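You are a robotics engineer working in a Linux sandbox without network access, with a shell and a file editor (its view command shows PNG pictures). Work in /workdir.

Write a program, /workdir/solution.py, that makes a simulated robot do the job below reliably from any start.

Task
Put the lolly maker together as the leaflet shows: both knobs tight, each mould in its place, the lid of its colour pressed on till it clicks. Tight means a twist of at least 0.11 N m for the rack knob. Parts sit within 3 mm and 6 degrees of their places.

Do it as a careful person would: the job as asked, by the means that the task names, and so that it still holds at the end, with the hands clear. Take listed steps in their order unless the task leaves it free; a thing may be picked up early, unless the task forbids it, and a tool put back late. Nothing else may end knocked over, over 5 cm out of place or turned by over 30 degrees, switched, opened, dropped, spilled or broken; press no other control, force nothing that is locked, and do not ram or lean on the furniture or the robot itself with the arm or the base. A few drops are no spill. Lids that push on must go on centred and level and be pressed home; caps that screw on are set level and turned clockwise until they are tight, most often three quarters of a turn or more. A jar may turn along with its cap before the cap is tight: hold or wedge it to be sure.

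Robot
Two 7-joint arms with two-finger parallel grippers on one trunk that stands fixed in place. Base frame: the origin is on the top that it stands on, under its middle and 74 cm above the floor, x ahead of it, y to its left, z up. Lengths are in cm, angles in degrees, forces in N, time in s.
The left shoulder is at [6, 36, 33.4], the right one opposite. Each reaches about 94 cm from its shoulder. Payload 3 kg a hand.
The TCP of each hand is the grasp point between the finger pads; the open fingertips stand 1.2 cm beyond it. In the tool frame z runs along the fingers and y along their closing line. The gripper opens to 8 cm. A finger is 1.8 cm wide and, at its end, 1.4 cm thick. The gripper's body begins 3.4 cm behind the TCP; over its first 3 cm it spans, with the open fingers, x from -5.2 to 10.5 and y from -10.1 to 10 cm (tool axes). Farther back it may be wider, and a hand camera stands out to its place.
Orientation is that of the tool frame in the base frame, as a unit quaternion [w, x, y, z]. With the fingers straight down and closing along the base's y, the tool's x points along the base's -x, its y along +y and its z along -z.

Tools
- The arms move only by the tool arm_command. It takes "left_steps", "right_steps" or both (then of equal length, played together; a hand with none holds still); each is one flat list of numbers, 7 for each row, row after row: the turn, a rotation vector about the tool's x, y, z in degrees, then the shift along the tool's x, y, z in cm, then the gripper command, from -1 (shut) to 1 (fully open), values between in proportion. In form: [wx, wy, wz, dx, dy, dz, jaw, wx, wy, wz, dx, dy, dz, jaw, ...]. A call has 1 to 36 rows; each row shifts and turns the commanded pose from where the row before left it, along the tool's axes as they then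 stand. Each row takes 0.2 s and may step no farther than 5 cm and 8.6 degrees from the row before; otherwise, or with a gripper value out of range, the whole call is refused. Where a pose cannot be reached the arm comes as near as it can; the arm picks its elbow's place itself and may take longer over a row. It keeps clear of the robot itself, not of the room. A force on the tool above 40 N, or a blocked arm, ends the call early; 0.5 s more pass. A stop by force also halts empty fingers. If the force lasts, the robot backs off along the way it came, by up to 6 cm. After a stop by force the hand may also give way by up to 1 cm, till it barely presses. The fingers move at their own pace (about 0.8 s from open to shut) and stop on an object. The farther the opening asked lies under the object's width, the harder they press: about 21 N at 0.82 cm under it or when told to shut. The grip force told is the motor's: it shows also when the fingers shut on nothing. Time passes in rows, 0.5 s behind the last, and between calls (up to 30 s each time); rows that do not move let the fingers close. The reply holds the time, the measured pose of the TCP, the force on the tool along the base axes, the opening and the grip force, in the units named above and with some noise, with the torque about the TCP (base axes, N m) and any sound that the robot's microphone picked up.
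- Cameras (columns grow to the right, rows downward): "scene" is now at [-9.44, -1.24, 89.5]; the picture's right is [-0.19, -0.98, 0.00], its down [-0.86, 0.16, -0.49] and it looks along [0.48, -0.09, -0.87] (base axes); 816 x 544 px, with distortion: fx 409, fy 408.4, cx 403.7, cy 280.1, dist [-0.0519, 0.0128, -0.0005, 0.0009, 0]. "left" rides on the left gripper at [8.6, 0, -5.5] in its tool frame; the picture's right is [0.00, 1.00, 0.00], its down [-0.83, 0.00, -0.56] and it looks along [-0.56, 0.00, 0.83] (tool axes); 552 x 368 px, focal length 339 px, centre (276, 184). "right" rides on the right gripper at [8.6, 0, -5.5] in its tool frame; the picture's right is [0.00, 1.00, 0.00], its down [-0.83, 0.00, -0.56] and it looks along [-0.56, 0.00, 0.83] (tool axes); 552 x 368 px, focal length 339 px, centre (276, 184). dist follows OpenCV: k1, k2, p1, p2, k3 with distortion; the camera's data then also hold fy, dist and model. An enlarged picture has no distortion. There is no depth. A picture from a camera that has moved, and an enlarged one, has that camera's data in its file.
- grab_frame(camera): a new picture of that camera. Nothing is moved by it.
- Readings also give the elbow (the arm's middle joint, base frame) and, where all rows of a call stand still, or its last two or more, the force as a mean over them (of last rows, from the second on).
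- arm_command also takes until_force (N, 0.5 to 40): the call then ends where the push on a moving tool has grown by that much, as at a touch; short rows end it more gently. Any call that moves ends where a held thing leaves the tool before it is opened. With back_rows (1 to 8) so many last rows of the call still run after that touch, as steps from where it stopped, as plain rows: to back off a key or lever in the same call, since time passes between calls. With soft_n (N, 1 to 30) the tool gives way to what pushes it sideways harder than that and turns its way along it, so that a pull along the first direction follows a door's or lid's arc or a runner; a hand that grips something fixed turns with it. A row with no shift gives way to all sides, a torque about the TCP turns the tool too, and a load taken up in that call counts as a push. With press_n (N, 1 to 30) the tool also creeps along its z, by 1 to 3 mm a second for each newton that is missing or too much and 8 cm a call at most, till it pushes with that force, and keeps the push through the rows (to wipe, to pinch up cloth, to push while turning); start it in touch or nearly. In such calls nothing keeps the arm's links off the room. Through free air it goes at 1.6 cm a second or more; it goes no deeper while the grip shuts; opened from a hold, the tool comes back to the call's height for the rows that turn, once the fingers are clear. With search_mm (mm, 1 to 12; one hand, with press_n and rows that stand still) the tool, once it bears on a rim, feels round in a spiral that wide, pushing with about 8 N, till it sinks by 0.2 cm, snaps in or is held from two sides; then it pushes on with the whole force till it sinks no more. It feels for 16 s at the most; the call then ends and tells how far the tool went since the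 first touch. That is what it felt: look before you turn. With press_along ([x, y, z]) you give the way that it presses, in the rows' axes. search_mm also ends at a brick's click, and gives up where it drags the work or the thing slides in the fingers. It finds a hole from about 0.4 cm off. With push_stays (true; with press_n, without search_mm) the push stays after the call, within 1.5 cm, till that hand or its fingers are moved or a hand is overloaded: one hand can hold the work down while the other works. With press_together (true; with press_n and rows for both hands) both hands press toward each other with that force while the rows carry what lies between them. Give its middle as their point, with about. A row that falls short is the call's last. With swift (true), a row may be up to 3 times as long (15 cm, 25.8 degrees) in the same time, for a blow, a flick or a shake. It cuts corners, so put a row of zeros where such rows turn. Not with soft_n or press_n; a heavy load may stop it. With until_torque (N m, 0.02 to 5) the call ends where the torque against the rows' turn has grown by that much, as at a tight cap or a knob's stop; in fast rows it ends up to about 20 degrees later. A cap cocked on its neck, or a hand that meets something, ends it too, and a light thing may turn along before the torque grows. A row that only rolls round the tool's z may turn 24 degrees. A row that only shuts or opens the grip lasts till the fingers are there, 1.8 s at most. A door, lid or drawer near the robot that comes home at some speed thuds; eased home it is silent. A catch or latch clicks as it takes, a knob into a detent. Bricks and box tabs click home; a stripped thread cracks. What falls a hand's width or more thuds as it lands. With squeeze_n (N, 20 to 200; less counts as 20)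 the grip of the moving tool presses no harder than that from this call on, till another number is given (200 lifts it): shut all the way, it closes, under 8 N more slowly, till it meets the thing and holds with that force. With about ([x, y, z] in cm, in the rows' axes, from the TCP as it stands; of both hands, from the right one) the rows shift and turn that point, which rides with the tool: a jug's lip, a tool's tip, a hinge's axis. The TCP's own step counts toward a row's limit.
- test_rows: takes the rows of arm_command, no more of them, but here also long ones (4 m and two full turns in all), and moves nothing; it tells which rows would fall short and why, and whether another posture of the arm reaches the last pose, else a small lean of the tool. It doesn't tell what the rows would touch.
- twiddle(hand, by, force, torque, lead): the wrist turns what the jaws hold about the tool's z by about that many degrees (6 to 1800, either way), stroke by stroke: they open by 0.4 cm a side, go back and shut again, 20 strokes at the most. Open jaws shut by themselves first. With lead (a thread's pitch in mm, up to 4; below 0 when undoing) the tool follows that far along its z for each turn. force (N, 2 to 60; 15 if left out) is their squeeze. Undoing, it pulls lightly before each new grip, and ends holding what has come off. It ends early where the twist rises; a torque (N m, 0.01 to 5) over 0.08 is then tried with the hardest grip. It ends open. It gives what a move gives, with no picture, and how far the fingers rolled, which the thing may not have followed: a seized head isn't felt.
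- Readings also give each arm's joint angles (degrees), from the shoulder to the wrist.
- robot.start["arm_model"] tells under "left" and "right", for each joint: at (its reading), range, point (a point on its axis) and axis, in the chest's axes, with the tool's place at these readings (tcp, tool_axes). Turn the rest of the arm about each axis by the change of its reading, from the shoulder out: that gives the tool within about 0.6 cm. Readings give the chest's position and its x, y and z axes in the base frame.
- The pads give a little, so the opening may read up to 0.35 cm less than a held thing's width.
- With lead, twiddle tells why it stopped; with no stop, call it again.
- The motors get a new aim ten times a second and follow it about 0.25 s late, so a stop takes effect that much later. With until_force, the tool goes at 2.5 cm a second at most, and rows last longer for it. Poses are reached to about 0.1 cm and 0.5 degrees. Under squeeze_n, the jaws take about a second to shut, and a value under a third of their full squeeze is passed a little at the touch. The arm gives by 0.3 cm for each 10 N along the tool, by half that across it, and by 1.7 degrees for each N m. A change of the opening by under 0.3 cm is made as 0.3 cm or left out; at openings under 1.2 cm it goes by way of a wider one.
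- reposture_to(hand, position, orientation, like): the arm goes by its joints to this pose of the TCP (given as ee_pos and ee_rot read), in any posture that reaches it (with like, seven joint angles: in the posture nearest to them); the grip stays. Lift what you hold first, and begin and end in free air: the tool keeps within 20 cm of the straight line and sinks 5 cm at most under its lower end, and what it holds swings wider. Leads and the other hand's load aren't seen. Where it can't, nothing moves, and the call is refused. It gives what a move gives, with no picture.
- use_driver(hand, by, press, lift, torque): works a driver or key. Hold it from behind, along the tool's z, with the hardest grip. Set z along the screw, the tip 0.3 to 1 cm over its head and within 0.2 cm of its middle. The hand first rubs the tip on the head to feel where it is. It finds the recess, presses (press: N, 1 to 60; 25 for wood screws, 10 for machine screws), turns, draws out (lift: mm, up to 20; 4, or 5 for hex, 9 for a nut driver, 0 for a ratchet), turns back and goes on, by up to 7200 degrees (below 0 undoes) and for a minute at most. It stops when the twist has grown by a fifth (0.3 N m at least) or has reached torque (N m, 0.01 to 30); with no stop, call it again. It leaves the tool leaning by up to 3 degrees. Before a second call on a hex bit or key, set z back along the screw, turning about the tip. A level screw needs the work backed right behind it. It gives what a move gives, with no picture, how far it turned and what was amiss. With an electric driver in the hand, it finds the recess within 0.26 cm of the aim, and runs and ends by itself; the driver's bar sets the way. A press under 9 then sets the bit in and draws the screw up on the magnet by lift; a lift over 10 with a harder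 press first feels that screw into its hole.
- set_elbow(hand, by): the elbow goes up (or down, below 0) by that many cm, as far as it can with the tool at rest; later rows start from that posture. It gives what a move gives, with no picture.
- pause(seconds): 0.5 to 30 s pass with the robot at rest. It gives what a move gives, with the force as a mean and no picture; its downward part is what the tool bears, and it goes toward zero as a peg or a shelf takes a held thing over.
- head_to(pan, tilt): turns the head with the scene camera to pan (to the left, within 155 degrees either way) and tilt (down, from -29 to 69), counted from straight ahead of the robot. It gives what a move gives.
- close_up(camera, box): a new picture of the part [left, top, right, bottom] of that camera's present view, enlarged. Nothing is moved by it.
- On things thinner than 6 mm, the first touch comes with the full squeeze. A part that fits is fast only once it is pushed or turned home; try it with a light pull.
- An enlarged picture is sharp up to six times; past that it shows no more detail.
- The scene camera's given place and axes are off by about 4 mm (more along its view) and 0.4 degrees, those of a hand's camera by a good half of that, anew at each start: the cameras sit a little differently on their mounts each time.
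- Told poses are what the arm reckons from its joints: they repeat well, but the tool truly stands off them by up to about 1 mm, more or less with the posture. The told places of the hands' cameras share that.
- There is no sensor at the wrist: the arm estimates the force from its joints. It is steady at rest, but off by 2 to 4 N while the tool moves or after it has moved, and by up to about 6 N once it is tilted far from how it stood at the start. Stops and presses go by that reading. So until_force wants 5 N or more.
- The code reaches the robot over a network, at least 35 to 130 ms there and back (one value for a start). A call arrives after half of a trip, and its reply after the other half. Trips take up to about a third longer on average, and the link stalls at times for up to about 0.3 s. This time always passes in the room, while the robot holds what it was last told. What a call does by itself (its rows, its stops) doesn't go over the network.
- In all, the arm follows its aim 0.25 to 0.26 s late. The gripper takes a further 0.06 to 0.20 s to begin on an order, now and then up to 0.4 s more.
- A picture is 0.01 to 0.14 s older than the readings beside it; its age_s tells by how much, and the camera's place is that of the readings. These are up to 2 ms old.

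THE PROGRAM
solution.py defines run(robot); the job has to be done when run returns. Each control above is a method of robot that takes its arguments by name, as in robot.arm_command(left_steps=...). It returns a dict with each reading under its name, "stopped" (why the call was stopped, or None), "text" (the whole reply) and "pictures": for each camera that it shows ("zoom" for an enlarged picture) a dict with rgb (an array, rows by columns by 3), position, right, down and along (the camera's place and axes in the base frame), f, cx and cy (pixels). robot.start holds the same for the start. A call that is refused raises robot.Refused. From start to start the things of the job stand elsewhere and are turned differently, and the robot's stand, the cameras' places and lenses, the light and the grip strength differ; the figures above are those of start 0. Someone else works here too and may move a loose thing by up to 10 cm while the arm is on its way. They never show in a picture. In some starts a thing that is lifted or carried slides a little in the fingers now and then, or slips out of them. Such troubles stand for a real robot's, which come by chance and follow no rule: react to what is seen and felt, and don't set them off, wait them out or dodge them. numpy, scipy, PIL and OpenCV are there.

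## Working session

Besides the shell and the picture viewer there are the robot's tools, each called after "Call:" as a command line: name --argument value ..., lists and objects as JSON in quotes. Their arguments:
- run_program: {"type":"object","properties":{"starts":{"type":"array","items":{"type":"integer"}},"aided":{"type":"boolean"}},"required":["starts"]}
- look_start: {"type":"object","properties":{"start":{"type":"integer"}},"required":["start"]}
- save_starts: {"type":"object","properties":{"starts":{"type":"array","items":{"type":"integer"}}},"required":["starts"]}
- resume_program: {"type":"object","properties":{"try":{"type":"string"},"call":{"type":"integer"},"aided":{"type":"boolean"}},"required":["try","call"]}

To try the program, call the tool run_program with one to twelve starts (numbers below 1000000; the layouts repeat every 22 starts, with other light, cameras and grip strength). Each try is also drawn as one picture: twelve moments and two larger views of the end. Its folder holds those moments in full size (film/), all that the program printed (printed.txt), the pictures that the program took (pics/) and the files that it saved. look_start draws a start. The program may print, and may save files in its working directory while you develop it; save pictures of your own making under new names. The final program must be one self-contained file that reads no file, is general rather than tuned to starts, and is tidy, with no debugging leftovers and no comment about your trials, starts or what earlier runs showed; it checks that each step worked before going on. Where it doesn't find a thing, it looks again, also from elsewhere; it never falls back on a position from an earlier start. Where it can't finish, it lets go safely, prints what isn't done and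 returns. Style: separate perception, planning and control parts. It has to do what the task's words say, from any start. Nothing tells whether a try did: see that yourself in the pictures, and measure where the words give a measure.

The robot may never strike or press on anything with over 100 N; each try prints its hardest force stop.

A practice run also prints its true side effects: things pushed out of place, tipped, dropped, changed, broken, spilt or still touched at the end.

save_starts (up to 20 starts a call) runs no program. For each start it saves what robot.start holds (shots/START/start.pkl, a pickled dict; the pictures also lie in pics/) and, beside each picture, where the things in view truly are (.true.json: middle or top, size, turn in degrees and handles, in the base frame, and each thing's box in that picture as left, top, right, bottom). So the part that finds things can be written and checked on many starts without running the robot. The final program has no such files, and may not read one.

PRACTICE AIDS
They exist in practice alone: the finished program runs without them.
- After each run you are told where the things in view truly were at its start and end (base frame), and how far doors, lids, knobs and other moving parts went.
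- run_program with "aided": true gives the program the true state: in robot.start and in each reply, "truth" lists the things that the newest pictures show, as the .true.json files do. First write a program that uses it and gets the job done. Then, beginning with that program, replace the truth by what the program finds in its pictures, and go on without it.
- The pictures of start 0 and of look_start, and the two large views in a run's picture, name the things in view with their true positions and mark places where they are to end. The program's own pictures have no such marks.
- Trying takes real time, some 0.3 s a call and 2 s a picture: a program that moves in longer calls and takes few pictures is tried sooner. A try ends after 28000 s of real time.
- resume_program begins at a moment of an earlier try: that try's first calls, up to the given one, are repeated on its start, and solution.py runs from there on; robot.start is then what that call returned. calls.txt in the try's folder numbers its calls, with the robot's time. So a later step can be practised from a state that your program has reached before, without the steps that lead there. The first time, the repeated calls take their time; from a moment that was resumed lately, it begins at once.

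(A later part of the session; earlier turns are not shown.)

```bash
cd /workdir && cat src/25_grips.py
```

```text
# ======================================================================
# Planning: grips and ways to them
# ======================================================================

# What a grip is good for: putting the thing in its place, passing it to the other hand, or only moving it.
PLACE, PASS, MOVE = "place", "pass", "move"
DETOUR = {PLACE: 2.0, PASS: 6.0, MOVE: 14.0}


@dataclass(eq=False)
class Grip:
    """A way to hold a thing."""
    use: str
    tool: Pose      # in the thing's frame
    width: float
    gap: float      # the opening on the way there
    cost: float
    lean: float = 0.0
    skew: Pose = HOME    # how far the hand comes askew; the pads square the thing up as they close

    @property
    def holds(self):
        """The thing's pose in the closed hand."""
        return self.skew @ self.tool.inverse()


def grips_across(use, site, width, leans, spares, backs=(0.0,), cost=0.0):
    """Grips that close across a thing's axis, at the height site(lean), from all round."""
    return [Grip(use, Pose((0, 0, site(lean)), pointing_down(roll, lean)) @ Pose((0, 0, -back)), width, width + spare,
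                 cost + abs(lean) / 14 * (use == PLACE) + (spares[0] - spare) + 2.5 * back, lean)
            for lean in sorted({*leans, *(-lean for lean in leans)})
            for roll in range(0, 360, 15) for spare in spares for back in backs]


def tips_at(height):
    """The site at which the lowest corner of a leaning finger comes down to the height."""
    return lambda lean: height + FINGERTIP * np.cos(np.radians(lean)) + 0.9 * abs(np.sin(np.radians(lean)))


def grips_along(radius, z, width, gaps, nods=(0,), twists=(0,), cost=1.0):
    """Grips that close along a thing's axis, for a thing that lies in a narrow place."""
    grips = []
    for roll, side, gap, nod, twist in itertools.product(range(0, 360, 15), (-90, 90), gaps, nods, twists):
        square = Pose(direction(roll) * radius + z * Z, turn(Z, roll) @ turn(Y, -90) @ turn(Z, side))
        skew = Pose(R=turn(X, nod) @ turn(Z, twist))
        grips.append(Grip(MOVE, square @ skew, width, gap, cost + (abs(nod) + abs(twist)) / 20 + gaps[0] - gap, skew=skew))
    return grips


SIDEWAYS = (85, 100, 115, 130, 145, 160, 180)
GRIPS = {
    "rack": [Grip(PLACE, Pose((x, y, 0.9), pointing_down(yaw, lean)), 2.68, 4.2, abs(lean) / 7 + (yaw * y < 0), lean)
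             for x in (-2.8, 2.8) for y in (-2.9, 2.9) for yaw in (-90, 90) for lean in (0, -10, 10, -20, 20)],
    "knob": [*grips_across(PLACE, tips_at(0.25), 2.62, (0, 8, 16, 26, 36, 48), (2.2, 1.2), (0.0, 0.3)),
             *grips_across(PASS, lambda lean: 0.9, 2.62, SIDEWAYS[:5], (2.2, 1.2), (0.3, 0.7, 1.0))],
    "mould": [*grips_across(PLACE, tips_at(4.5), 3.35, (0, 10, 20, 32), (2.0, 1.1)),
              *grips_across(PLACE, lambda lean: 5.6, 3.35, (45, 58), (2.0, 1.1), (0.0, 0.3), 4.0),
              *grips_across(PASS, lambda lean: 1.7, 2.8, SIDEWAYS, (2.2, 1.2), (0.1, 0.45)),
              *grips_across(MOVE, lambda lean: 4.0, 3.1, (45, 58, 72, 85), (2.2, 1.2), (0.0, 0.4)),
              *grips_along(1.45, MOULD_HEIGHT / 2, MOULD_HEIGHT, (8.0,))],
    "lid": [*grips_across(PLACE, tips_at(0.95), 1.45, (0, 10, 20, 32), (2.2, 1.2)),
            *grips_across(PASS, lambda lean: -3.2, 0.5, SIDEWAYS, (2.4, 1.4)),
            *grips_across(PASS, lambda lean: -4.2, 0.5, SIDEWAYS, (2.4, 1.4), (0.0, 0.5), 1.0),
            *grips_across(PASS, lambda lean: -2.3, 0.5, SIDEWAYS[:4], (2.4, 1.4), (0.0, 0.6), 1.0),
            *grips_across(PASS, lambda lean: -0.15, 4.2, SIDEWAYS[:3], (1.6, 1.0), cost=4.0),
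            *grips_across(MOVE, lambda lean: 2.4, 1.45, (45, 60, 75, 90, 105), (2.0, 1.0), (0.0, 0.5)),
            *grips_along(2.2, -0.1, 1.0, (3.0, 2.4), (0, -12, 12, -24, 24), (0, -20, 20)),
            *grips_along(2.65, -0.05, 0.7, (2.8,), (0, -12, 12, -20, 20), (0, -20, 20), 3.0)],
}
FINGER_POINTS = np.vstack([box.surface(0.7) for box in finger_boxes(1e-3)])
BODY_POINTS = np.vstack([box.surface(1.3) for box in HAND_BODY])
HAND_POINTS = np.vstack([FINGER_POINTS, BODY_POINTS[BODY_POINTS[:, 2] > -9]])
HAND_SIDES = np.outer(np.sign(HAND_POINTS[:, 1]) * (np.arange(len(HAND_POINTS)) < len(FINGER_POINTS)), Y)


def squeeze_cost(tools, gaps, way, solids, floors):
    """What it costs that the open hand passes near things on its way to each pose; infinite if it would touch."""
    points = np.array([tool(HAND_POINTS + gap / 2 * HAND_SIDES) for tool, gap in zip(tools, gaps)])
    room = np.where(points[..., 2].min(1) > 0.08, 1.0, 0.0)
    for back in (0, 0.7, 1.5, 2.5, 4, 6):
        alive = np.flatnonzero(room > 0.15)
        if len(alive):
            passing = points[alive] + back * way
            room[alive] = (np.minimum(room[alive], distance_to(solids, passing, 1.0).min(1))
                           * (distance_to(floors, passing, 0.5).min(1) > 0.08))
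    return np.where(room > 0.15, 1.2 / np.maximum(room, 0.1) - 1.2, np.inf)


def tool_for(held, target):
    """The tool pose that puts a held thing at the target, or a little over it if the fingers would meet the rack."""
    tool = target @ held.pose.inverse()
    lack = RACK_TOP + 0.2 - tool(FINGER_POINTS)[:, 2].min()
    return tool if held.kind == "rack" else tool.shifted(np.clip(lack, 0, 0.7) * Z)


@dataclass
class Reach:
    """How one hand gets to a pose: it travels to the posture q and goes straight on from there."""
    hand: str
    index: int
    tool: Pose
    gap: float
    way: np.ndarray
    q: np.ndarray
    cost: float
    grip: Grip = None


def cheapest(choices):
    return min((choice for choice in choices if choice), key=lambda choice: choice.cost, default=None)


class Planner:
    """Chooses grips, and poses for putting things down and for passing them from hand to hand."""

    def __init__(self, motion):
        self.motion, self.world, self.arms = motion, motion.world, motion.arms

    def reach(self, hand, tools, gaps, costs, things, way=Z, load=None, other_q=None, extra=None):
        """The cheapest way for a hand to any of the tool poses, or None.

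        The hand comes against the direction way, with the load if there is one. The other arm is
        parked, or stands at other_q; extra(reach) gives any further cost of a way.
        """
        floors = [thing for thing in things if thing.kind == "tray" or (thing.kind == "rack" and thing.fast)]
        solids, floors = solids_of(thing for thing in things if thing not in floors), solids_of(floors)
        solids += self.world.backdrop
        if other_q is not None:
            other = other_hand(hand)
            solids += hand_boxes(self.arms.chains[other].pose(other_q), self.arms.gap(other))
        space = self.motion.space(hand, Motion.PARKED if other_q is None else other_q, load)
        costs = np.array(costs, float)
        for batch in np.array_split(np.arange(len(tools)), len(tools) // 200 + 1) if len(tools) else ():
            costs[batch] += squeeze_cost([tools[k] for k in batch], np.take(gaps, batch), way, solids, floors)
        order, best = [k for k in np.argsort(costs, kind="stable") if np.isfinite(costs[k])], None
        while order and not (best and best.cost < costs[order[0]] + 2.5):
            batch, order = order[:40], order[40:]
            index, q, effort = space.postures([tools[k] for k in batch], self.arms.joints(hand), travelling=False)
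            if not len(q):
                continue
            index, (hover, cramp) = np.take(batch, index), self._hover(space, q, way)
            for cost, k, q in sorted(zip(costs[index] + effort + cramp, index, hover), key=lambda entry: entry[0]):
                if cost >= (best.cost if best else np.inf):
                    break
                reach = Reach(hand, k, tools[k], gaps[k], way, q, cost)
                reach.cost += extra(reach) if extra else 0.0
                best = cheapest([best, np.isfinite(reach.cost) and reach])
        return best

    @staticmethod
    def _hover(space, q, way):
        """Backs each posture away until the arm has room to travel, or as far as it can; and what that costs."""
        hover, cost = q.copy(), np.full(len(q), np.inf)
        lack, follows = np.full(len(q), 5.0), np.ones(len(q), bool)
        for _ in range(7):
            q, solved = space.chain.shifted(q, np.minimum(lack, 5)[:, None] * way)
            (room, height), margin = space.rooms(q), space.chain.margin(q)
            follows &= solved
            lack = np.maximum(2.5 - np.minimum(room, height), 0)
            now = np.where(follows & (room > 1.2) & (margin > 2.5), lack + 8 / (margin + 1), np.inf)
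            hover[now < cost], cost = q[now < cost], np.minimum(now, cost)
            if (lack * follows).max() < 0.3:
                break
        return hover, cost

    def pick(self, thing, seat=None, shunned=()):
        """The way to the best grip on a loose thing that is to go to the seat, or just elsewhere; or None."""
        frame = thing.pose if thing.kind == "rack" else axis_pose(thing.pose.p, thing.pose.axis)
        grips = [grip for grip in GRIPS[thing.kind] if (frame.R @ grip.tool.axis)[2] < -0.62]
        tools = [frame @ grip.tool for grip in grips]
        costs = [grip.cost + DETOUR[grip.use] + (grip.use != PLACE) * angle_between(tool.axis, -Z) / 15
                 + 4 * abs(tool.R[2, 1]) + 3 * sum(norm(tool.R - old.R).max() < 0.4 for old in shunned)
                 for grip, tool in zip(grips, tools)]
        things = self.world.others(thing) + [thing] * (thing.kind != "rack")
        placings = {}

        def placing_cost(hand, grip):
            if grip.use != PLACE or not grip.lean or seat is None:
                return 0.0
            key = hand, grip if thing.kind == "rack" else grip.lean
            if key not in placings:
                placings[key] = self.place(hand, thing.at(grip.holds), seat, grip.width, without=thing)
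            return min(placings[key].cost - DETOUR[PLACE] if placings[key] else np.inf, DETOUR[MOVE])

        def along(way):
            skin = thing.pose(SKIN[thing.kind])
            room = distance_to(solids_of(self.world.others(thing)), skin + np.arange(9)[:, None, None] * way, 0.3).min(1)
            cost = 8 * (room.min() < room[0] - 0.3) + 2 * (way[2] < 1) * max(9 - self.world.table.room(thing.centre + 12 * way), 3)
            return cheapest(self.reach(hand, tools, [grip.gap for grip in grips], np.add(costs, cost), things, way,
                                       extra=lambda reach: placing_cost(reach.hand, grips[reach.index])) for hand in HANDS)

        best = along(Z) or cheapest(along(direction(heading, 35)) for heading in range(0, 360, 60))
        return best and replace(best, grip=grips[best.index])

    def in_the_way(self, thing, limit):
        """The loose things that bar the grip which would serve if the thing lay alone, if it costs less than the limit."""
        alone = copy.copy(self.motion)
        alone.world = copy.copy(self.world)
        alone.world.loose = [thing]
        reach = Planner(alone).pick(thing)
        if not reach or reach.cost > limit:
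            return []
        swept = [box for back in (0, 3, 6) for box in hand_boxes(reach.tool.shifted(back * reach.way), reach.gap)]
        rooms = {other: distance_to(swept, other.pose(SKIN[other.kind])).min() for other in self.world.loose if other is not thing}
        return [other for other, room in rooms.items() if room < np.clip(min(rooms.values()) + 0.1, 0.2, 5)]

    def place(self, hand, held, seat, width, without=None):
        """The way to bring a held thing to its seat on the stand, turned as suits the hand; or None."""
        rolls = (0, 180) if held.kind == "rack" else range(0, 360, 10)
        spares = (1.5,) if held.kind == "rack" else (1.4, 0.8)
        choices = [(tool_for(held, self.world.stand.pose @ seat @ flat_pose(0, 0, 0, roll)), width + spare,
                    spares[0] - spare) for roll in rolls for spare in spares]
        return self.reach(hand, *zip(*choices), self.world.others(without), load=held)

    def free_spots(self, radius, solids):
        """The spots on the table, or else on a tray, that leave room for this radius; the handiest first, with costs."""
        world = self.world
        spots = world.table.grid(3, 8)
        inside = np.max([np.full(len(spots), -99.0)] + [(TRAY_HALF - np.abs(tray.pose.local(spots)[:, :2])).min(1)
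                                                        for tray in world.fixtures if tray.kind == "tray"], 0)
        spots[:, 2] = TRAY_TOP * (inside > 0)
        low, high = (distance_to(solids, spots + z * Z, 20) for z in (0.5, 7))
        costs = ((np.maximum(radius + 6 - low, 0) + np.maximum(13 - high, 0)) / 2 + 5 * (inside > 0)
                 + norm(spots - world.stand.pose.p) / 12 + np.maximum(30 - norm(spots), 0) / 3)
        free = [k for k in np.argsort(costs) if low[k] > radius + 1.5 and abs(inside[k]) > radius + 1 and spots[k, 0] > 12]
        return spots[free], costs[free]

    def set_down(self, hand, held, width):
        """The way to put a held thing on a free spot, upright if the grip allows it; or None."""
        things, skin = self.world.others(), held.pose(SKIN[held.kind])
        solids = solids_of(thing for thing in things if thing.kind != "tray") + MAST + self.world.backdrop
        rots = [(pointing_down(yaw) @ righting, 4 * (stands == (held.kind == "lid"))) for yaw in range(0, 360, 45)
                for stands, righting in ((True, swing(held.pose.axis, -Z)), (False, np.eye(3)))]
        poses = [(Pose(-(rot @ held.centre) * (1, 1, 0) - min((skin @ rot[2]).min(), (FINGER_POINTS @ rot[2]).min() - 0.2) * Z,
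                       rot), cost) for rot, cost in rots if rot[2, 2] < -0.5]
        spots, costs = self.free_spots(min(norm(skin - held.centre).max(), 6.0), solids)
        for first in range(0, len(spots), 24):
            choices = [(pose.shifted(spots[k]), width + 1.5, costs[k] + cost)
                       for k in range(len(spots))[first:first + 24:2] for pose, cost in poses
                       if distance_to(solids, pose(skin[::5]) + spots[k], 2).min() > 1]
            reach = choices and self.reach(hand, *zip(*choices), things, load=held)
            if reach:
                return reach
        return None

    def take_over(self, giver, giver_q):
        """The way for the other hand to take what the giver holds, or None."""
        held = self.world.held[giver]
        thing = held.at(self.arms.chains[giver].pose(giver_q) @ held.pose)
        grips = [grip for grip in GRIPS[thing.kind] if grip.use == PLACE and not grip.lean]
        best = self.reach(other_hand(giver), [thing.pose @ grip.tool for grip in grips], [grip.gap for grip in grips],
                          [grip.cost for grip in grips], self.world.others() + [thing], thing.pose.axis, other_q=giver_q)
        return best and replace(best, grip=grips[best.index])

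    def meeting(self, giver):
        """The posture in which the giver offers its thing to the other hand, or None."""
        world, chains, held = self.world, self.arms.chains, self.world.held[giver]
        across = unit(chains[other_hand(giver)].shoulder - chains[giver].shoulder)
        middle = (chains["left"].shoulder + chains["right"].shoulder) / 2 * (1, 1, 0)
        tools, costs = [], []
        for ahead, aside, height, yaw, pitch in itertools.product((38, 46), (-5, 5), (7, 11, 16), range(0, 360, 30),
                                                                  (0, -20, 20, -40, 40, -60, 60, -80, 80)):
            rot = pointing_down(yaw, pitch)
            axis, place = rot @ held.pose.axis, middle + vec(ahead, aside, world.ceiling + height)
            if axis[2] > -0.1 and axis @ across > 0.6 * norm(axis[:2]):
                tools.append(Pose(place - rot @ held.centre, rot))
                costs.append(height / 5 + (abs(pitch) / 60) ** 2 + (angle_between(axis, Z) / 60) ** 2 - axis @ across
                             + max(12 - world.table.room(place), 0) / 4)
        if not tools:
            return None
        order, offers = np.argsort(costs)[:160], []
        for cost, q in self.motion.choices(giver, [tools[k] for k in order], np.take(costs, order))[:30]:
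            found = len(offers) < 5 and self.take_over(giver, q)
            if found:
                offers.append((cost + found.cost, q))
        return min(offers, key=lambda offer: offer[0])[1] if offers else None

    def at_stand(self, hand, at, yaws, gap, **options):
        """The way for an empty hand, fingers down, to a point of the stand."""
        tools = [self.world.stand.pose @ Pose(at, pointing_down(yaw)) for yaw in yaws]
        return self.reach(hand, tools, [gap] * len(tools), [0.0] * len(tools), self.world.others(), **options)

    def to_knob(self, hand, at, holder_q):
        """The way for a hand to a knob, with room for its wrist to roll, while the other arm holds the stand."""
        chain = self.arms.chains[hand]
        middle = (chain.low[6] + chain.high[6]) / 2
        return self.at_stand(hand, at, range(0, 360, 60), 4.4, other_q=holder_q,
                             extra=lambda reach: (abs(reach.q[6] - middle) / 60) ** 2)

    def to_hold(self, lug, at):
        """The way for one hand to hold the stand by a lug, such that the other can get to the knob; or None."""
        def knob_cost(hold):
            chain = self.arms.chains[hold.hand]
            reach = self.to_knob(other_hand(hold.hand), at, chain.shifted(hold.q, hold.tool.p - chain.pose(hold.q).p)[0][0])
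            return reach.cost if reach else np.inf

        leans = (0, 12, 24)
        tools = [self.world.stand.pose @ Pose(lug, pointing_down(180 * (lug[0] > 0), -lean)) for lean in leans]
        return cheapest(self.reach(hand, tools, [4.2] * len(tools), np.divide(leans, 8), self.world.others(), extra=knob_cost)
                        for hand in HANDS)
```

```bash
cd /workdir && cat src/30_control.py src/32_motion.py src/35_eyes.py src/15_world.py
```

```text
# ======================================================================
# Control
# ======================================================================

def other_hand(hand):
    return HANDS[1 - HANDS.index(hand)]


class Arms:
    """Moves the two arms and keeps their latest readings."""

    def __init__(self, robot):
        self.robot, self.reply = robot, robot.start
        chest = vec(*robot.start["chest position"])
        self.chains = {hand: Chain(robot.start["arm_model"][hand], chest) for hand in HANDS}
        self.clicks = 0
        self.jaw = {hand: min(self.gap(hand) / 4 - 1, 1.0) for hand in HANDS}

    def pose(self, hand):
        w, x, y, z = self.reply[f"{hand}_ee_rot"]
        return Pose(self.reply[f"{hand}_ee_pos"], Rotation.from_quat((x, y, z, w)).as_matrix())

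    def joints(self, hand):
        return vec(*self.reply[f"{hand}_joint angles"])

    def gap(self, hand):
        return self.reply[f"{hand}_finger_gap"]

    def force(self, hand):
        return vec(*self.reply[f"{hand}_contact_force"])

    def call(self, name, **arguments):
        """Runs one control and returns why it stopped early, if it did."""
        try:
            reply = getattr(self.robot, name)(**arguments)
        except self.robot.Refused as refusal:
            raise Trouble(f"{name} was refused: {refusal}") from None
        self.reply = reply
        self.clicks += any(sound in str(reply.get("heard")) for sound in ("snap", "click"))
        _T[0] = reply["t"]; _extra = {k: v for k, v in reply.items() if k not in self.robot.start and not any(w in k for w in ("joints allow", "truth", "mean", "stopped", "stops so far"))}  #DEV
        if reply["stopped"] or _extra: log("   ", name, "STOP" if reply["stopped"] else "", (reply["stopped"] or "").split(";")[0], _extra or "")  #DEV
        return reply["stopped"]

    def rows_to(self, hand, goal, step, start=None, turn_step=6.0):
        """Rows along the straight line from the start, or the present pose, to the goal."""
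        start = start or self.pose(hand)
        whole_turn, whole_shift = rotvec(start.R.T @ goal.R), goal.p - start.p
        count = int(max(1, np.ceil(norm(whole_shift) / step), np.ceil(norm(whole_turn) / turn_step)))
        return [[*(whole_turn / count), *(whole_shift / count @ start.R @ turn(whole_turn, k / count)), self.jaw[hand]]
                for k in range(count)]

    def still_rows(self, hand, count):
        return [[0, 0, 0, 0, 0, 0, self.jaw[hand]]] * count

    def rest(self, hand):
        return self.play(hand, self.still_rows(hand, 1))

    def play(self, hand, rows, **options):
        for first in range(0, len(rows), 36):
            steps = [float(value) for row in rows[first:first + 36] for value in row]
            stopped = self.call("arm_command", **{f"{hand}_steps": steps}, **options)
            if stopped:
                return stopped
        return None

    def move(self, hand, goal, step=2.0, **options):
        return self.play(hand, self.rows_to(hand, goal, step), **options)

    def trace(self, hand, poses, step=2.0):
        legs = itertools.pairwise([self.pose(hand), *poses])
        return self.play(hand, [row for start, goal in legs for row in self.rows_to(hand, goal, step, start)])

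    def settle(self, hand, goal, within=0.04, degrees=0.2):
        """Trims the pose with small moves until it is the goal."""
        for _ in range(4):
            pose = self.pose(hand)
            if norm(goal.p - pose.p) < within and norm(rotvec(pose.R.T @ goal.R)) < degrees:
                break
            self.play(hand, self.rows_to(hand, goal, 1.0) + self.still_rows(hand, 1))

    def set_gap(self, hand, gap):
        self.jaw[hand] = float(np.clip(gap / 4 - 1, -1, 1))
        self.rest(hand)

    def take_posture(self, hand, q):
        """Goes by the joints, in pieces short enough to keep to the straight way between two postures."""
        chain, start = self.chains[hand], self.joints(hand)
        pieces = int(np.max(np.abs(q - start) / (35, 30, 45, 35, 60, 45, 120))) + 1
        for before, via in itertools.pairwise(np.linspace(start, q, pieces + 1)):
            pose = chain.pose(via)
            x, y, z, w = Rotation.from_matrix(pose.R).as_quat().tolist()
            try:
                stopped = self.call("reposture_to", hand=hand, position=pose.p.tolist(), orientation=[w, x, y, z],
                                    like=via.tolist())
            except Trouble:
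                log("    reposture refused", self.joints(hand), via, str(__import__("sys").exc_info()[1])[-110:])  #DEV
                stopped = self.trace(hand, [chain.pose(step) for step in np.linspace(before, via, 4)[1:]])
            if np.abs(self.joints(hand) - via).max() > 15: log("    posture differs", via, self.joints(hand))  #DEV
            if stopped:
                return stopped
        return None


class Motion:
    """Takes the arms round the things on the table."""

    PARKED = vec(-30, -15, 0, 105, 0, 88, -20)

    def __init__(self, arms, world):
        self.arms, self.world = arms, world
        self.barred = {hand: [] for hand in HANDS}    # the postures that an arm has failed to get to
        self.leeway = 0.0    # how much nearer than usual the hands may come to the arms' feet

    def space(self, hand, other_q=None, load=None):
        """The room for one arm, with the other one where it is or at other_q."""
        other, chains, world = other_hand(hand), self.arms.chains, self.world
        other_q = self.arms.joints(other) if other_q is None else other_q
        things = world.others()
        if other in world.held:
            things.append(world.held[other].at(chains[other].pose(other_q) @ world.held[other].pose))
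        return Space(chains[hand], solids_of(things) + world.backdrop, world.ceiling, chains[other], other_q,
                     load or world.held.get(hand), self.barred[hand], self.leeway)

    def check_grip(self, hand):
        if hand in self.world.held and self.arms.gap(hand) < EMPTY:
            raise Trouble(f"the {self.world.held.pop(hand)} slipped out of the {hand} hand")

    def go(self, hand, q):
        """Moves one arm to a posture."""
        arms, failure = self.arms, "does not arrive"
        goal = arms.chains[hand].pose(q)
        for _ in range(3):
            path = self.space(hand).path(arms.joints(hand), q)
            if path is None:
                failure = "finds no way"
                break
            stopped = next(filter(None, (arms.take_posture(hand, via) for via in path)), None)
            self.check_grip(hand)
            if stopped and "force" in stopped:
                failure = "met something on its way"
                break
            pose = arms.pose(hand)
            if norm(pose.p - goal.p) < 0.7 and norm(rotvec(pose.R.T @ goal.R)) < 3:
                return
        self.barred[hand].append(q)
        raise Trouble(f"the {hand} arm {failure}")

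    def park(self, hand):
        if np.abs(self.arms.joints(hand) - self.PARKED).max() > 8:
            self.go(hand, self.PARKED)

    def choices(self, hand, poses, costs):
        """The cost and posture of each way to any of the tool poses, the cheapest first, with the other arm parked."""
        index, q, effort = self.space(hand, self.PARKED).postures(poses, self.arms.joints(hand))
        return sorted(zip(np.take(costs, index) + effort, q), key=lambda choice: choice[0])


class Eyes:
    """Takes the pictures."""

    def __init__(self, arms):
        self.arms = arms
        self.cameras = {name: Camera(name, 0.6 if name == "scene" else 0.25) for name in ("scene", *HANDS)}

    def look(self, name, at=None, width=None):
        """A view from a camera; with at and width, enlarged to show that many cm round that point."""
        robot = self.arms.robot
        if at is None:
            picture = robot.grab_frame(camera=name)["pictures"][name]
        else:
            picture = robot.close_up(camera=name, box=self._box(name, at, width))["pictures"]["zoom"]
        view = View(picture, self.cameras[name])
        mask = self._robot_outline(name)
        view.mask_robot(*mask)
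        _keep(view, picture, name, ([(b.pose.p, b.pose.R, b.half) for b in mask[0]], *mask[1:]))  #DEV
        return view

    def _box(self, name, at, width):
        lens = self.arms.robot.start["pictures"][name]
        eye = self.arms.pose(name) @ CAMERA_IN_TOOL if name in HANDS else told_pose(lens)
        size, point = vec(*lens["rgb"].shape[1::-1]), eye.local(at)
        scale = lens["f"] / max(point[2], 1.0)
        half = size / 2 * np.clip(scale * width / size[0], 1 / 6, 1)
        middle = np.clip(vec(lens["cx"], lens["cy"]) + scale * point[:2], half, size - half)
        return [*map(float, middle - half), *map(float, middle + half)]

    def _robot_outline(self, name):
        """The boxes and balls that cover what a camera may see of the robot."""
        arms, boxes = self.arms, []
        centres, radii = [MAST[1].pose((0, 0, z)) for z in range(0, 80, 4)], [4.5] * 20
        for hand, chain in arms.chains.items():
            shown = chain.link < (4 if hand == name else 7)
            boxes += hand_boxes(arms.pose(hand), arms.gap(hand), body=hand != name)
            centres += list(chain.balls(arms.joints(hand))[0, shown])
            radii += list(chain.radii[shown] + 1.2 * (hand != name))
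        return boxes, centres, radii


class World:
    """What is known, at present, about the things on the table."""

    def __init__(self):
        self.table = self.stand = self.leaflet = None
        self.fixtures = []    # the trays and the holders
        self.loose = []       # the rack and the parts that wait their turn
        self.mounted = []     # what has been put on the stand, in the stand's frame
        self.held = {}        # what each hand holds, in its tool frame
        self.backdrop = []    # the solids that stand for what is behind the table
        self.ceiling = LEAFLET_FACE((0, LEAFLET_SIZE[1], 0))[2] + 0.8    # the arms travel above this height

    def on_stand(self, thing):
        return thing.at(self.stand.pose @ thing.pose)

    @property
    def standing(self):
        """Everything but the loose and the held things."""
        return [thing for thing in (self.leaflet, self.stand) if thing] + self.fixtures + [*map(self.on_stand, self.mounted)]

    def others(self, thing=None):
        return [other for other in self.standing + self.loose if other is not thing]

    def in_hand(self, hand, tool):
        return self.held[hand].at(tool @ self.held[hand].pose)

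    def is_on_stand(self, thing):
        return bool((np.abs(self.stand.pose.local(thing.centre))[:2] < SOLIDS["stand"][0].half[:2] + 1).all())

    def seated(self, kind, seat):
        return next((thing for thing in self.mounted if thing.kind == kind and norm(thing.pose.p - seat.p) < 2), None)

    def count(self, kind, colour=None):
        return sum(thing.kind == kind and colour in (None, thing.colour)
                   for thing in (*self.loose, *self.mounted, *self.held.values()))
```

```bash
cd /workdir && cat src/40_scout.py
```

```text
# ======================================================================
# The job: looking round
# ======================================================================

# How far one view may show a held thing off its grip: cm along, degrees about (across it, the closing line, its axis).
# A mould's outline says little about its distance, so it is only let slide along its axis.
PLAY = {"rack": (0.3, 0.04, 0.5, 0.7, 6, 0.7), "knob": (0.1, 0.02, 0.3, 0.3, 6, 0.3),
        "mould": (0.012, 0.04, 0.5, 0.7, 5, 0.7), "lid": (0.3, 0.04, 0.5, 0.7, 5, 40)}


class Scout:
    """Moves the cameras about and keeps the world up to date."""

    def __init__(self, eyes, motion):
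        self.eyes, self.motion, self.arms, self.world = eyes, motion, motion.arms, motion.world
        self.plan = None

    def look_from(self, hand, poses, costs, at=None, width=None):
        """A view from the easiest of the tool poses, as a list that is empty if none can be reached."""
        self.motion.park(other_hand(hand))
        for _, q in self.motion.choices(hand, poses, costs)[:8:3]:
            try:
                self.motion.go(hand, q)
            except Trouble as trouble:
                print(f"Looking from elsewhere: {trouble}.")
                continue
            self.arms.rest(hand)
            return [self.eyes.look(hand, at, width)]
        return []

    def handiest(self, point, distance):
        def cost(hand):
            choices = self.motion.choices(hand, *viewpoints(point, distance, [], solids_of(self.world.standing)))
            return (choices[0][0] if choices else 99) + 200 * (hand in self.world.held)
        return min(HANDS, key=cost)

    def look_round(self, point, distance, count, earlier=(), hand=None):
        """Views of a point from different sides."""
        hand, views = hand or self.handiest(point, distance), []
        for _ in range(count):
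            views += self.look_from(hand, *viewpoints(point, distance, [*earlier, *views], solids_of(self.world.standing)))
        return views

    def look_over(self, spots, distance, count, earlier=()):
        spots = [spot + 2.5 * Z for spot in spots]
        order = sorted(((self.handiest(spot, distance), spot) for spot in spots), key=lambda entry: (entry[0], entry[1][1]))
        return [view for hand, spot in order
                for view in self.look_round(spot, distance, count, views_of(spot, earlier), hand)]

    def overview(self):
        for hand in HANDS:
            self.motion.park(hand)
        return self.eyes.look("scene")

    def get_bearings(self):
        """Finds the table, the leaflet and the stand, calibrates the cameras and reads the leaflet."""
        world = self.world
        _TAG[0] = "wide"  #DEV
        views = [self.overview()]
        world.table = Table(views[0])
        guess = find_large("leaflet", views, world.table)
        if guess:
            views += self.look_round((guess.thing.pose @ LEAFLET_FACE)((0, LEAFLET_SIZE[1] / 2, 0)), 50, 2)
        for spacing in (None, 30):
            if spacing:
                views += self.look_over(world.table.grid(spacing, 8), 52, 1)
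            leaflet = find_large("leaflet", views, world.table)
            stand = leaflet and find_large("stand", views, world.table, [leaflet.thing])
            if stand and stand.good and leaflet.support > 0.35:
                break
        if not stand:
            raise Trouble("the leaflet or the stand is not to be found")
        log("leaflet", leaflet.thing.pose.p, leaflet.thing.pose.yaw, leaflet.support, "stand", stand.thing.pose.p, stand.thing.pose.yaw, stand.support)  #DEV
        world.leaflet, world.stand, world.ceiling = leaflet.thing, stand.thing, CLUTTER_TOP
        world.backdrop = world.table.beyond(world.leaflet.pose.R[:, 1])
        _TAG[0] = "cal"  #DEV
        views = self.calibrate("left") + self.calibrate("right")
        self.calibrate_scene()
        _TAG[0] = "leaflet"  #DEV
        self.find_front(views)
        self.read_leaflet()

    def calibrate(self, hand):
        """Learns how a hand's camera sits on its mount, from views of the stand on several sides."""
        world, camera = self.world, self.eyes.cameras[hand]
        for _ in range(3):
            middle, yaw = world.stand.pose.p, world.stand.pose.yaw
            views = []
            for heading, elevation, distance, aside in ((45, 56, 28, 9), (45, 56, 28, -9), (110, 50, 28, 0),
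                                                        (200, 80, 36, 0), (290, 54, 27, 0)):
                poses = [viewing(middle + aside * direction(yaw + 135), yaw + heading + more, elevation, distance + farther)
                         for more in (0, -20, 20) for farther in (0, 4, 8)]
                views += self.look_from(hand, poses, np.arange(len(poses)) * 0.7, middle, 36)
            found = fit(world.stand, views, (3, 3, 0.05, 0.05, 0.05, 40), (1.2, 0.8, 0.5, 0.3, 0.2, 0.12, 0.1), learn=camera)
            log("calibrated", hand, len(views), found.thing.pose.p, found.thing.pose.yaw, found.support, camera.mount.p, rotvec(camera.mount.R))  #DEV
            if found.support > 0.8 and len(views) > 3:
                self.put_stand(found.thing.pose)
                camera.slack = 0.07
                return views
            camera.mount = Pose()
            self.find_stand([self.overview()])
        return views

    def calibrate_scene(self):
        self.overview()
        view, stand = self.eyes.look("scene", self.world.stand.centre, 40), self.world.stand
        found = fit(stand, [view], (0.03,) * 6, (2.6, 1.8, 1.2, 0.8, 0.5, 0.3, 0.2), learn=view.camera)
        log("scene", view.camera.mount.p, rotvec(view.camera.mount.R), found.support)  #DEV
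        if found.good:
            view.camera.slack = 0.25
        else:
            view.camera.mount = Pose()

    def put_stand(self, pose):
        """Notes where the stand is; its front is taken to face much as before."""
        before = self.world.stand.pose.yaw
        self.world.stand = self.world.stand.at(flat_pose(*pose.p[:2], 0, before + (pose.yaw - before + 90) % 180 - 90))

    def fit_stand(self, views):
        world = self.world
        held = [world.in_hand(hand, self.arms.pose(hand)) for hand in world.held]
        found = fit(world.stand, views, (0.6, 0.6, 0.02, 0.01, 0.01, 3), around=world.loose + held, attached=world.mounted)
        log("  stand", found.thing.pose.p - world.stand.pose.p, found.thing.pose.yaw - world.stand.pose.yaw, "sup", found.support, found.seen)  #DEV
        return found

    def check_stand(self, view):
        """Corrects the stand's place from a hand's view; if that is blocked, the scene camera tells if it has moved."""
        stand, found = self.world.stand, self.fit_stand([view])
        if found.seen > 0.1:
            moved = found.support < min(0.1 + found.seen, 0.4)
            if not moved:
                self.put_stand(found.thing.pose)
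        else:
            found = self.fit_stand([self.eyes.look("scene", stand.centre, 40)])
            moved = found.seen > 0.2 and (found.support < 0.3 or norm(found.thing.centre - stand.centre) > 0.6)
        if moved:
            raise Trouble("the stand is not where it was")

    def find_stand(self, views):
        """Finds the stand, wherever it has got to."""
        world, has_rack = self.world, any(thing.kind == "rack" for thing in self.world.mounted)
        found = self.fit_stand(views_of(world.stand.centre, views))
        if found.support < 0.5:
            found = find_large("rack" if has_rack else "stand", views, world.table, [world.leaflet], (POST_TOP * has_rack,))
        if found:
            self.put_stand(found.thing.pose)

    def find_front(self, views):
        """Turns the stand's frame so that its front, the side with the blue stripe, faces along -y."""
        world = self.world
        side = stripe_side(world.stand, views)
        for hand, heading in itertools.product(HANDS, (90, 270)):
            if side:
                break
            middle, yaw = world.stand.pose.p, world.stand.pose.yaw
            views += self.look_from(hand, [viewing(middle, yaw + heading, 38, d) for d in (28, 34, 40)], (0, 1, 2), middle, 28)
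            side = stripe_side(world.stand, views)
        if not side:
            side = -np.sign(world.leaflet.pose.R[:, 1] @ world.stand.pose.R[:, 1])
            print("The stand's stripe does not show; its front is taken to face the way the leaflet does.")
        if side > 0:
            world.stand = world.stand.at(world.stand.pose @ flat_pose(0, 0, 0, 180))

    def read_leaflet(self):
        world = self.world
        left, right, bottom, top = PLAN_PANEL
        for hand, distance in itertools.product(HANDS[::-1], (36, 46)):
            panel = (world.leaflet.pose @ LEAFLET_FACE)(((left + right) / 2, (bottom + top) / 2, 0))
            ways = [(aside, elevation) for aside in (0, -25, 25) for elevation in (45, 55, 65)]
            poses = [viewing(panel, world.leaflet.pose.yaw + 90 + aside, elevation, distance) for aside, elevation in ways]
            for view in self.look_from(hand, poses, np.arange(len(ways)) * 0.2):
                found = fit(world.leaflet, [view], (1, 1, 0.02, 0.01, 0.01, 2), (1.2, 0.8, 0.5, 0.3))
                self.plan = read_plan(self.eyes.look(hand, panel, 24), found.thing)
                log("plan", self.plan, found.support, found.thing.pose.p, found.thing.pose.yaw)  #DEV
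                if self.plan:
                    return
        raise Trouble("the leaflet cannot be read")

    def missing(self):
        """How many of the job's things are not accounted for."""
        wanted = {("rack", None): 1, ("knob", None): len(STUDS)}
        wanted.update({(kind, colour): self.plan.count(colour) for kind in ("mould", "lid") for colour in COLOURS})
        return sum(max(number - self.world.count(*key), 0) for key, number in wanted.items())

    def survey(self, doubtful=(), thorough=False):
        """Looks at the doubtful places and wherever something new shows; if thorough, all over the table too."""
        world = self.world
        _TAG[0] = "survey"  #DEV
        views = [view for point in doubtful for view in self.look_round(point, 24, 2)]
        wide = self.overview()
        places = coloured_places(wide, world.table, world.others())
        extent = np.vstack([places, world.stand.centre, *(thing.centre for thing in world.loose)])
        scene = self.eyes.look("scene", (extent.min(0) + extent.max(0)) / 2, 1.1 * norm(np.ptp(extent, axis=0)) + 20)
        views = [scene] + views + self.look_over(spots_covering(places, 12), 32, 2, views)
        self.take_stock(views)
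        for sweep in (False, True, False)[:3 if thorough else 1]:
            if self.missing():
                if sweep:
                    spots = spots_covering(unseen_places(views, world.table, world.standing), 13)
                else:
                    spots = spots_covering(np.vstack([coloured_places(view, world.table, world.others()) for view in views]), 9)[:4]
                log("missing", self.missing(), "sweep", sweep, np.array(spots))  #DEV
                views += self.look_over(spots, 38 if sweep else 26, 1 if sweep else 2, views)
                self.take_stock(views)

    def take_stock(self, views):
        """Renews the world from views of the table."""
        world = self.world
        self.find_stand(views)
        self.find_fixtures(views)
        world.mounted = [thing for thing in world.mounted if not is_gone(world.on_stand(thing), views)]
        racks = [thing for thing in world.loose if thing.kind == "rack"]
        remembered, world.loose = [thing for thing in world.loose if thing not in racks], []
        if not world.count("rack"):
            found = find_large("rack", views, world.table, [world.leaflet], (0.0, 1.8, POST_TOP))
            world.loose = [refine(found.thing, views_of(found.thing.centre, views), (), (1, 1, 1, 5, 5, 5)).thing] if found else racks
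        world.loose += find_parts(views, world.table, world.others(), remembered)
        for t in world.fixtures + world.loose: log("  stock", t, t.centre, "tilt", t.pose.tilt, "head", heading_of(t.pose.axis) if t.pose.tilt > 10 else t.pose.yaw)  #DEV
        log("mounted", len(world.mounted), "loose", len(world.loose))  #DEV

    def find_fixtures(self, views):
        """Finds the lids' holders on their tray, and the other tray; those that the views show badly stay as they were."""
        world, fixtures = self.world, []
        for k, kind in enumerate(("holders", "tray")):
            found = find_large(kind, views, world.table, [world.leaflet, *fixtures])
            before = world.fixtures[2 * k:2 * k + 1]
            if found and not (before and (not found.good or norm(found.thing.centre - before[0].centre) < 1.5)):
                before = [found.thing]
            fixtures += [piece for thing in before for piece in (thing, *(other.at(thing.pose) for other in ATTACHED.get(kind, ())))]
        world.fixtures = fixtures

    def confirm(self, thing, hand, strict):
        """Looks at a loose thing from the hand that is about to take it, and returns it as it is now known."""
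        world = self.world
        _TAG[0] = "confirm"  #DEV
        view = self.eyes.look(hand, thing.centre, 34 if thing.kind == "rack" else 18)
        around = world.others(thing)
        alone = fit(thing, [view], (0.5, 0.5, 0.5, 5, 5, 5), around=around)
        shift = norm(np.cross(alone.thing.centre - thing.centre, unit(thing.centre - view.pose.p)))
        log("  confirm", thing, thing.centre, "shift", shift, "sup", alone.support, alone.seen, "share", explained(thing, [view], [evidence(view, thing.colour)])[1])  #DEV
        if is_gone(alone.thing, [view]) or (strict and alone.seen > 0.25 and (shift > 0.6 or alone.support < 0.45)):
            raise Trouble(f"the {thing} is not where it was")
        found = refine(thing, [view, *thing.views[:3]], around, (0.5, 0.5, 0.5, 8, 8, 8))
        log("     joint", found.thing.centre, "tilt", found.thing.pose.tilt, "sup", found.support)  #DEV
        if found.support < 0.3:
            return thing
        world.loose[world.loose.index(thing)] = found.thing
        return found.thing

    def check_held(self, hand, views):
        """Corrects how the thing lies in the hand: between the pads it can slide and swing, but not go sideways."""
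        world, tool = self.world, self.arms.pose(hand)
        thing, around = world.in_hand(hand, tool), world.others()
        hinge = tool.R[:, 1]
        across = unit(np.cross(hinge, thing.pose.axis + 0.01 * tool.axis))
        axes = np.column_stack([across, hinge, np.cross(across, hinge)])
        fits, play = [], np.maximum(PLAY[thing.kind], (0.3 * (len(views) > 1), 0, 0, 0, 0, 0))
        for slide, swung, roll in ((0, 0, 0), (0, 0, 90), (0.6, 0, 45), (0, 18, 0), (0, -18, 0), (0.4, 40, 0), (0.4, -40, 0)):
            start = tool.shifted(-slide * Z) @ Pose(R=turn(Y, swung)) @ world.held[hand].pose
            start = start @ flat_pose(0, 0, 0, roll * (thing.kind == "lid"))
            fits.append((fit(thing.at(start), views, play, (0.6, 0.4, 0.25, 0.15, 0.1), around, axes=axes), swung))
            if fits[-1][0].support > 0.75 or fits[0][0].seen < 0.08:
                break
        found, _ = max(fits, key=lambda entry: entry[0].support - 0.15 * bool(entry[1]))
        log("  held", tool.local(found.thing.centre) - tool.local(thing.centre), rotvec(tool.R.T @ found.thing.pose.R @ thing.pose.R.T @ tool.R), "sup", found.support, found.seen, len(fits), "gap", self.arms.gap(hand))  #DEV
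        if found.support > 0.4:
            world.held[hand] = thing.at(tool.inverse() @ found.thing.pose)

    def check_seated(self, thing, hand):
        """Looks at a thing of the stand from a hand above it, and returns how high over its place it is."""
        world = self.world
        _TAG[0] = "seated"  #DEV
        view = self.eyes.look(hand)
        self.check_stand(view)
        expected = world.on_stand(thing)
        around = world.loose + [world.stand] + [world.on_stand(other) for other in world.mounted if other is not thing]
        freedom = (0.3, 0.3, 1, 3, 3, 3) if thing.kind == "rack" else (0.06, 0.06, 1, 1, 1, 1)
        found = fit(expected, [view], freedom, around=around)
        log("  seated", thing, found.thing.centre - expected.centre, "tilt", found.thing.pose.tilt, "sup", found.support, found.seen)  #DEV
        if is_gone(found.thing, [view]) or (found.seen > 0.2 and found.support < 0.3) or found.thing.pose.tilt > 3:
            raise Trouble(f"the {thing} does not sit in its place")
        return found.thing.centre[2] - expected.centre[2]

    def is_lifted(self, mould, hand):
        """Whether a mould has come up with the lid that the hand has lifted."""
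        _TAG[0] = "lifted"  #DEV
        return not shows_mouth(self.world.on_stand(mould), self.world.in_hand(hand, self.arms.pose(hand)), self.eyes.look(hand))
```

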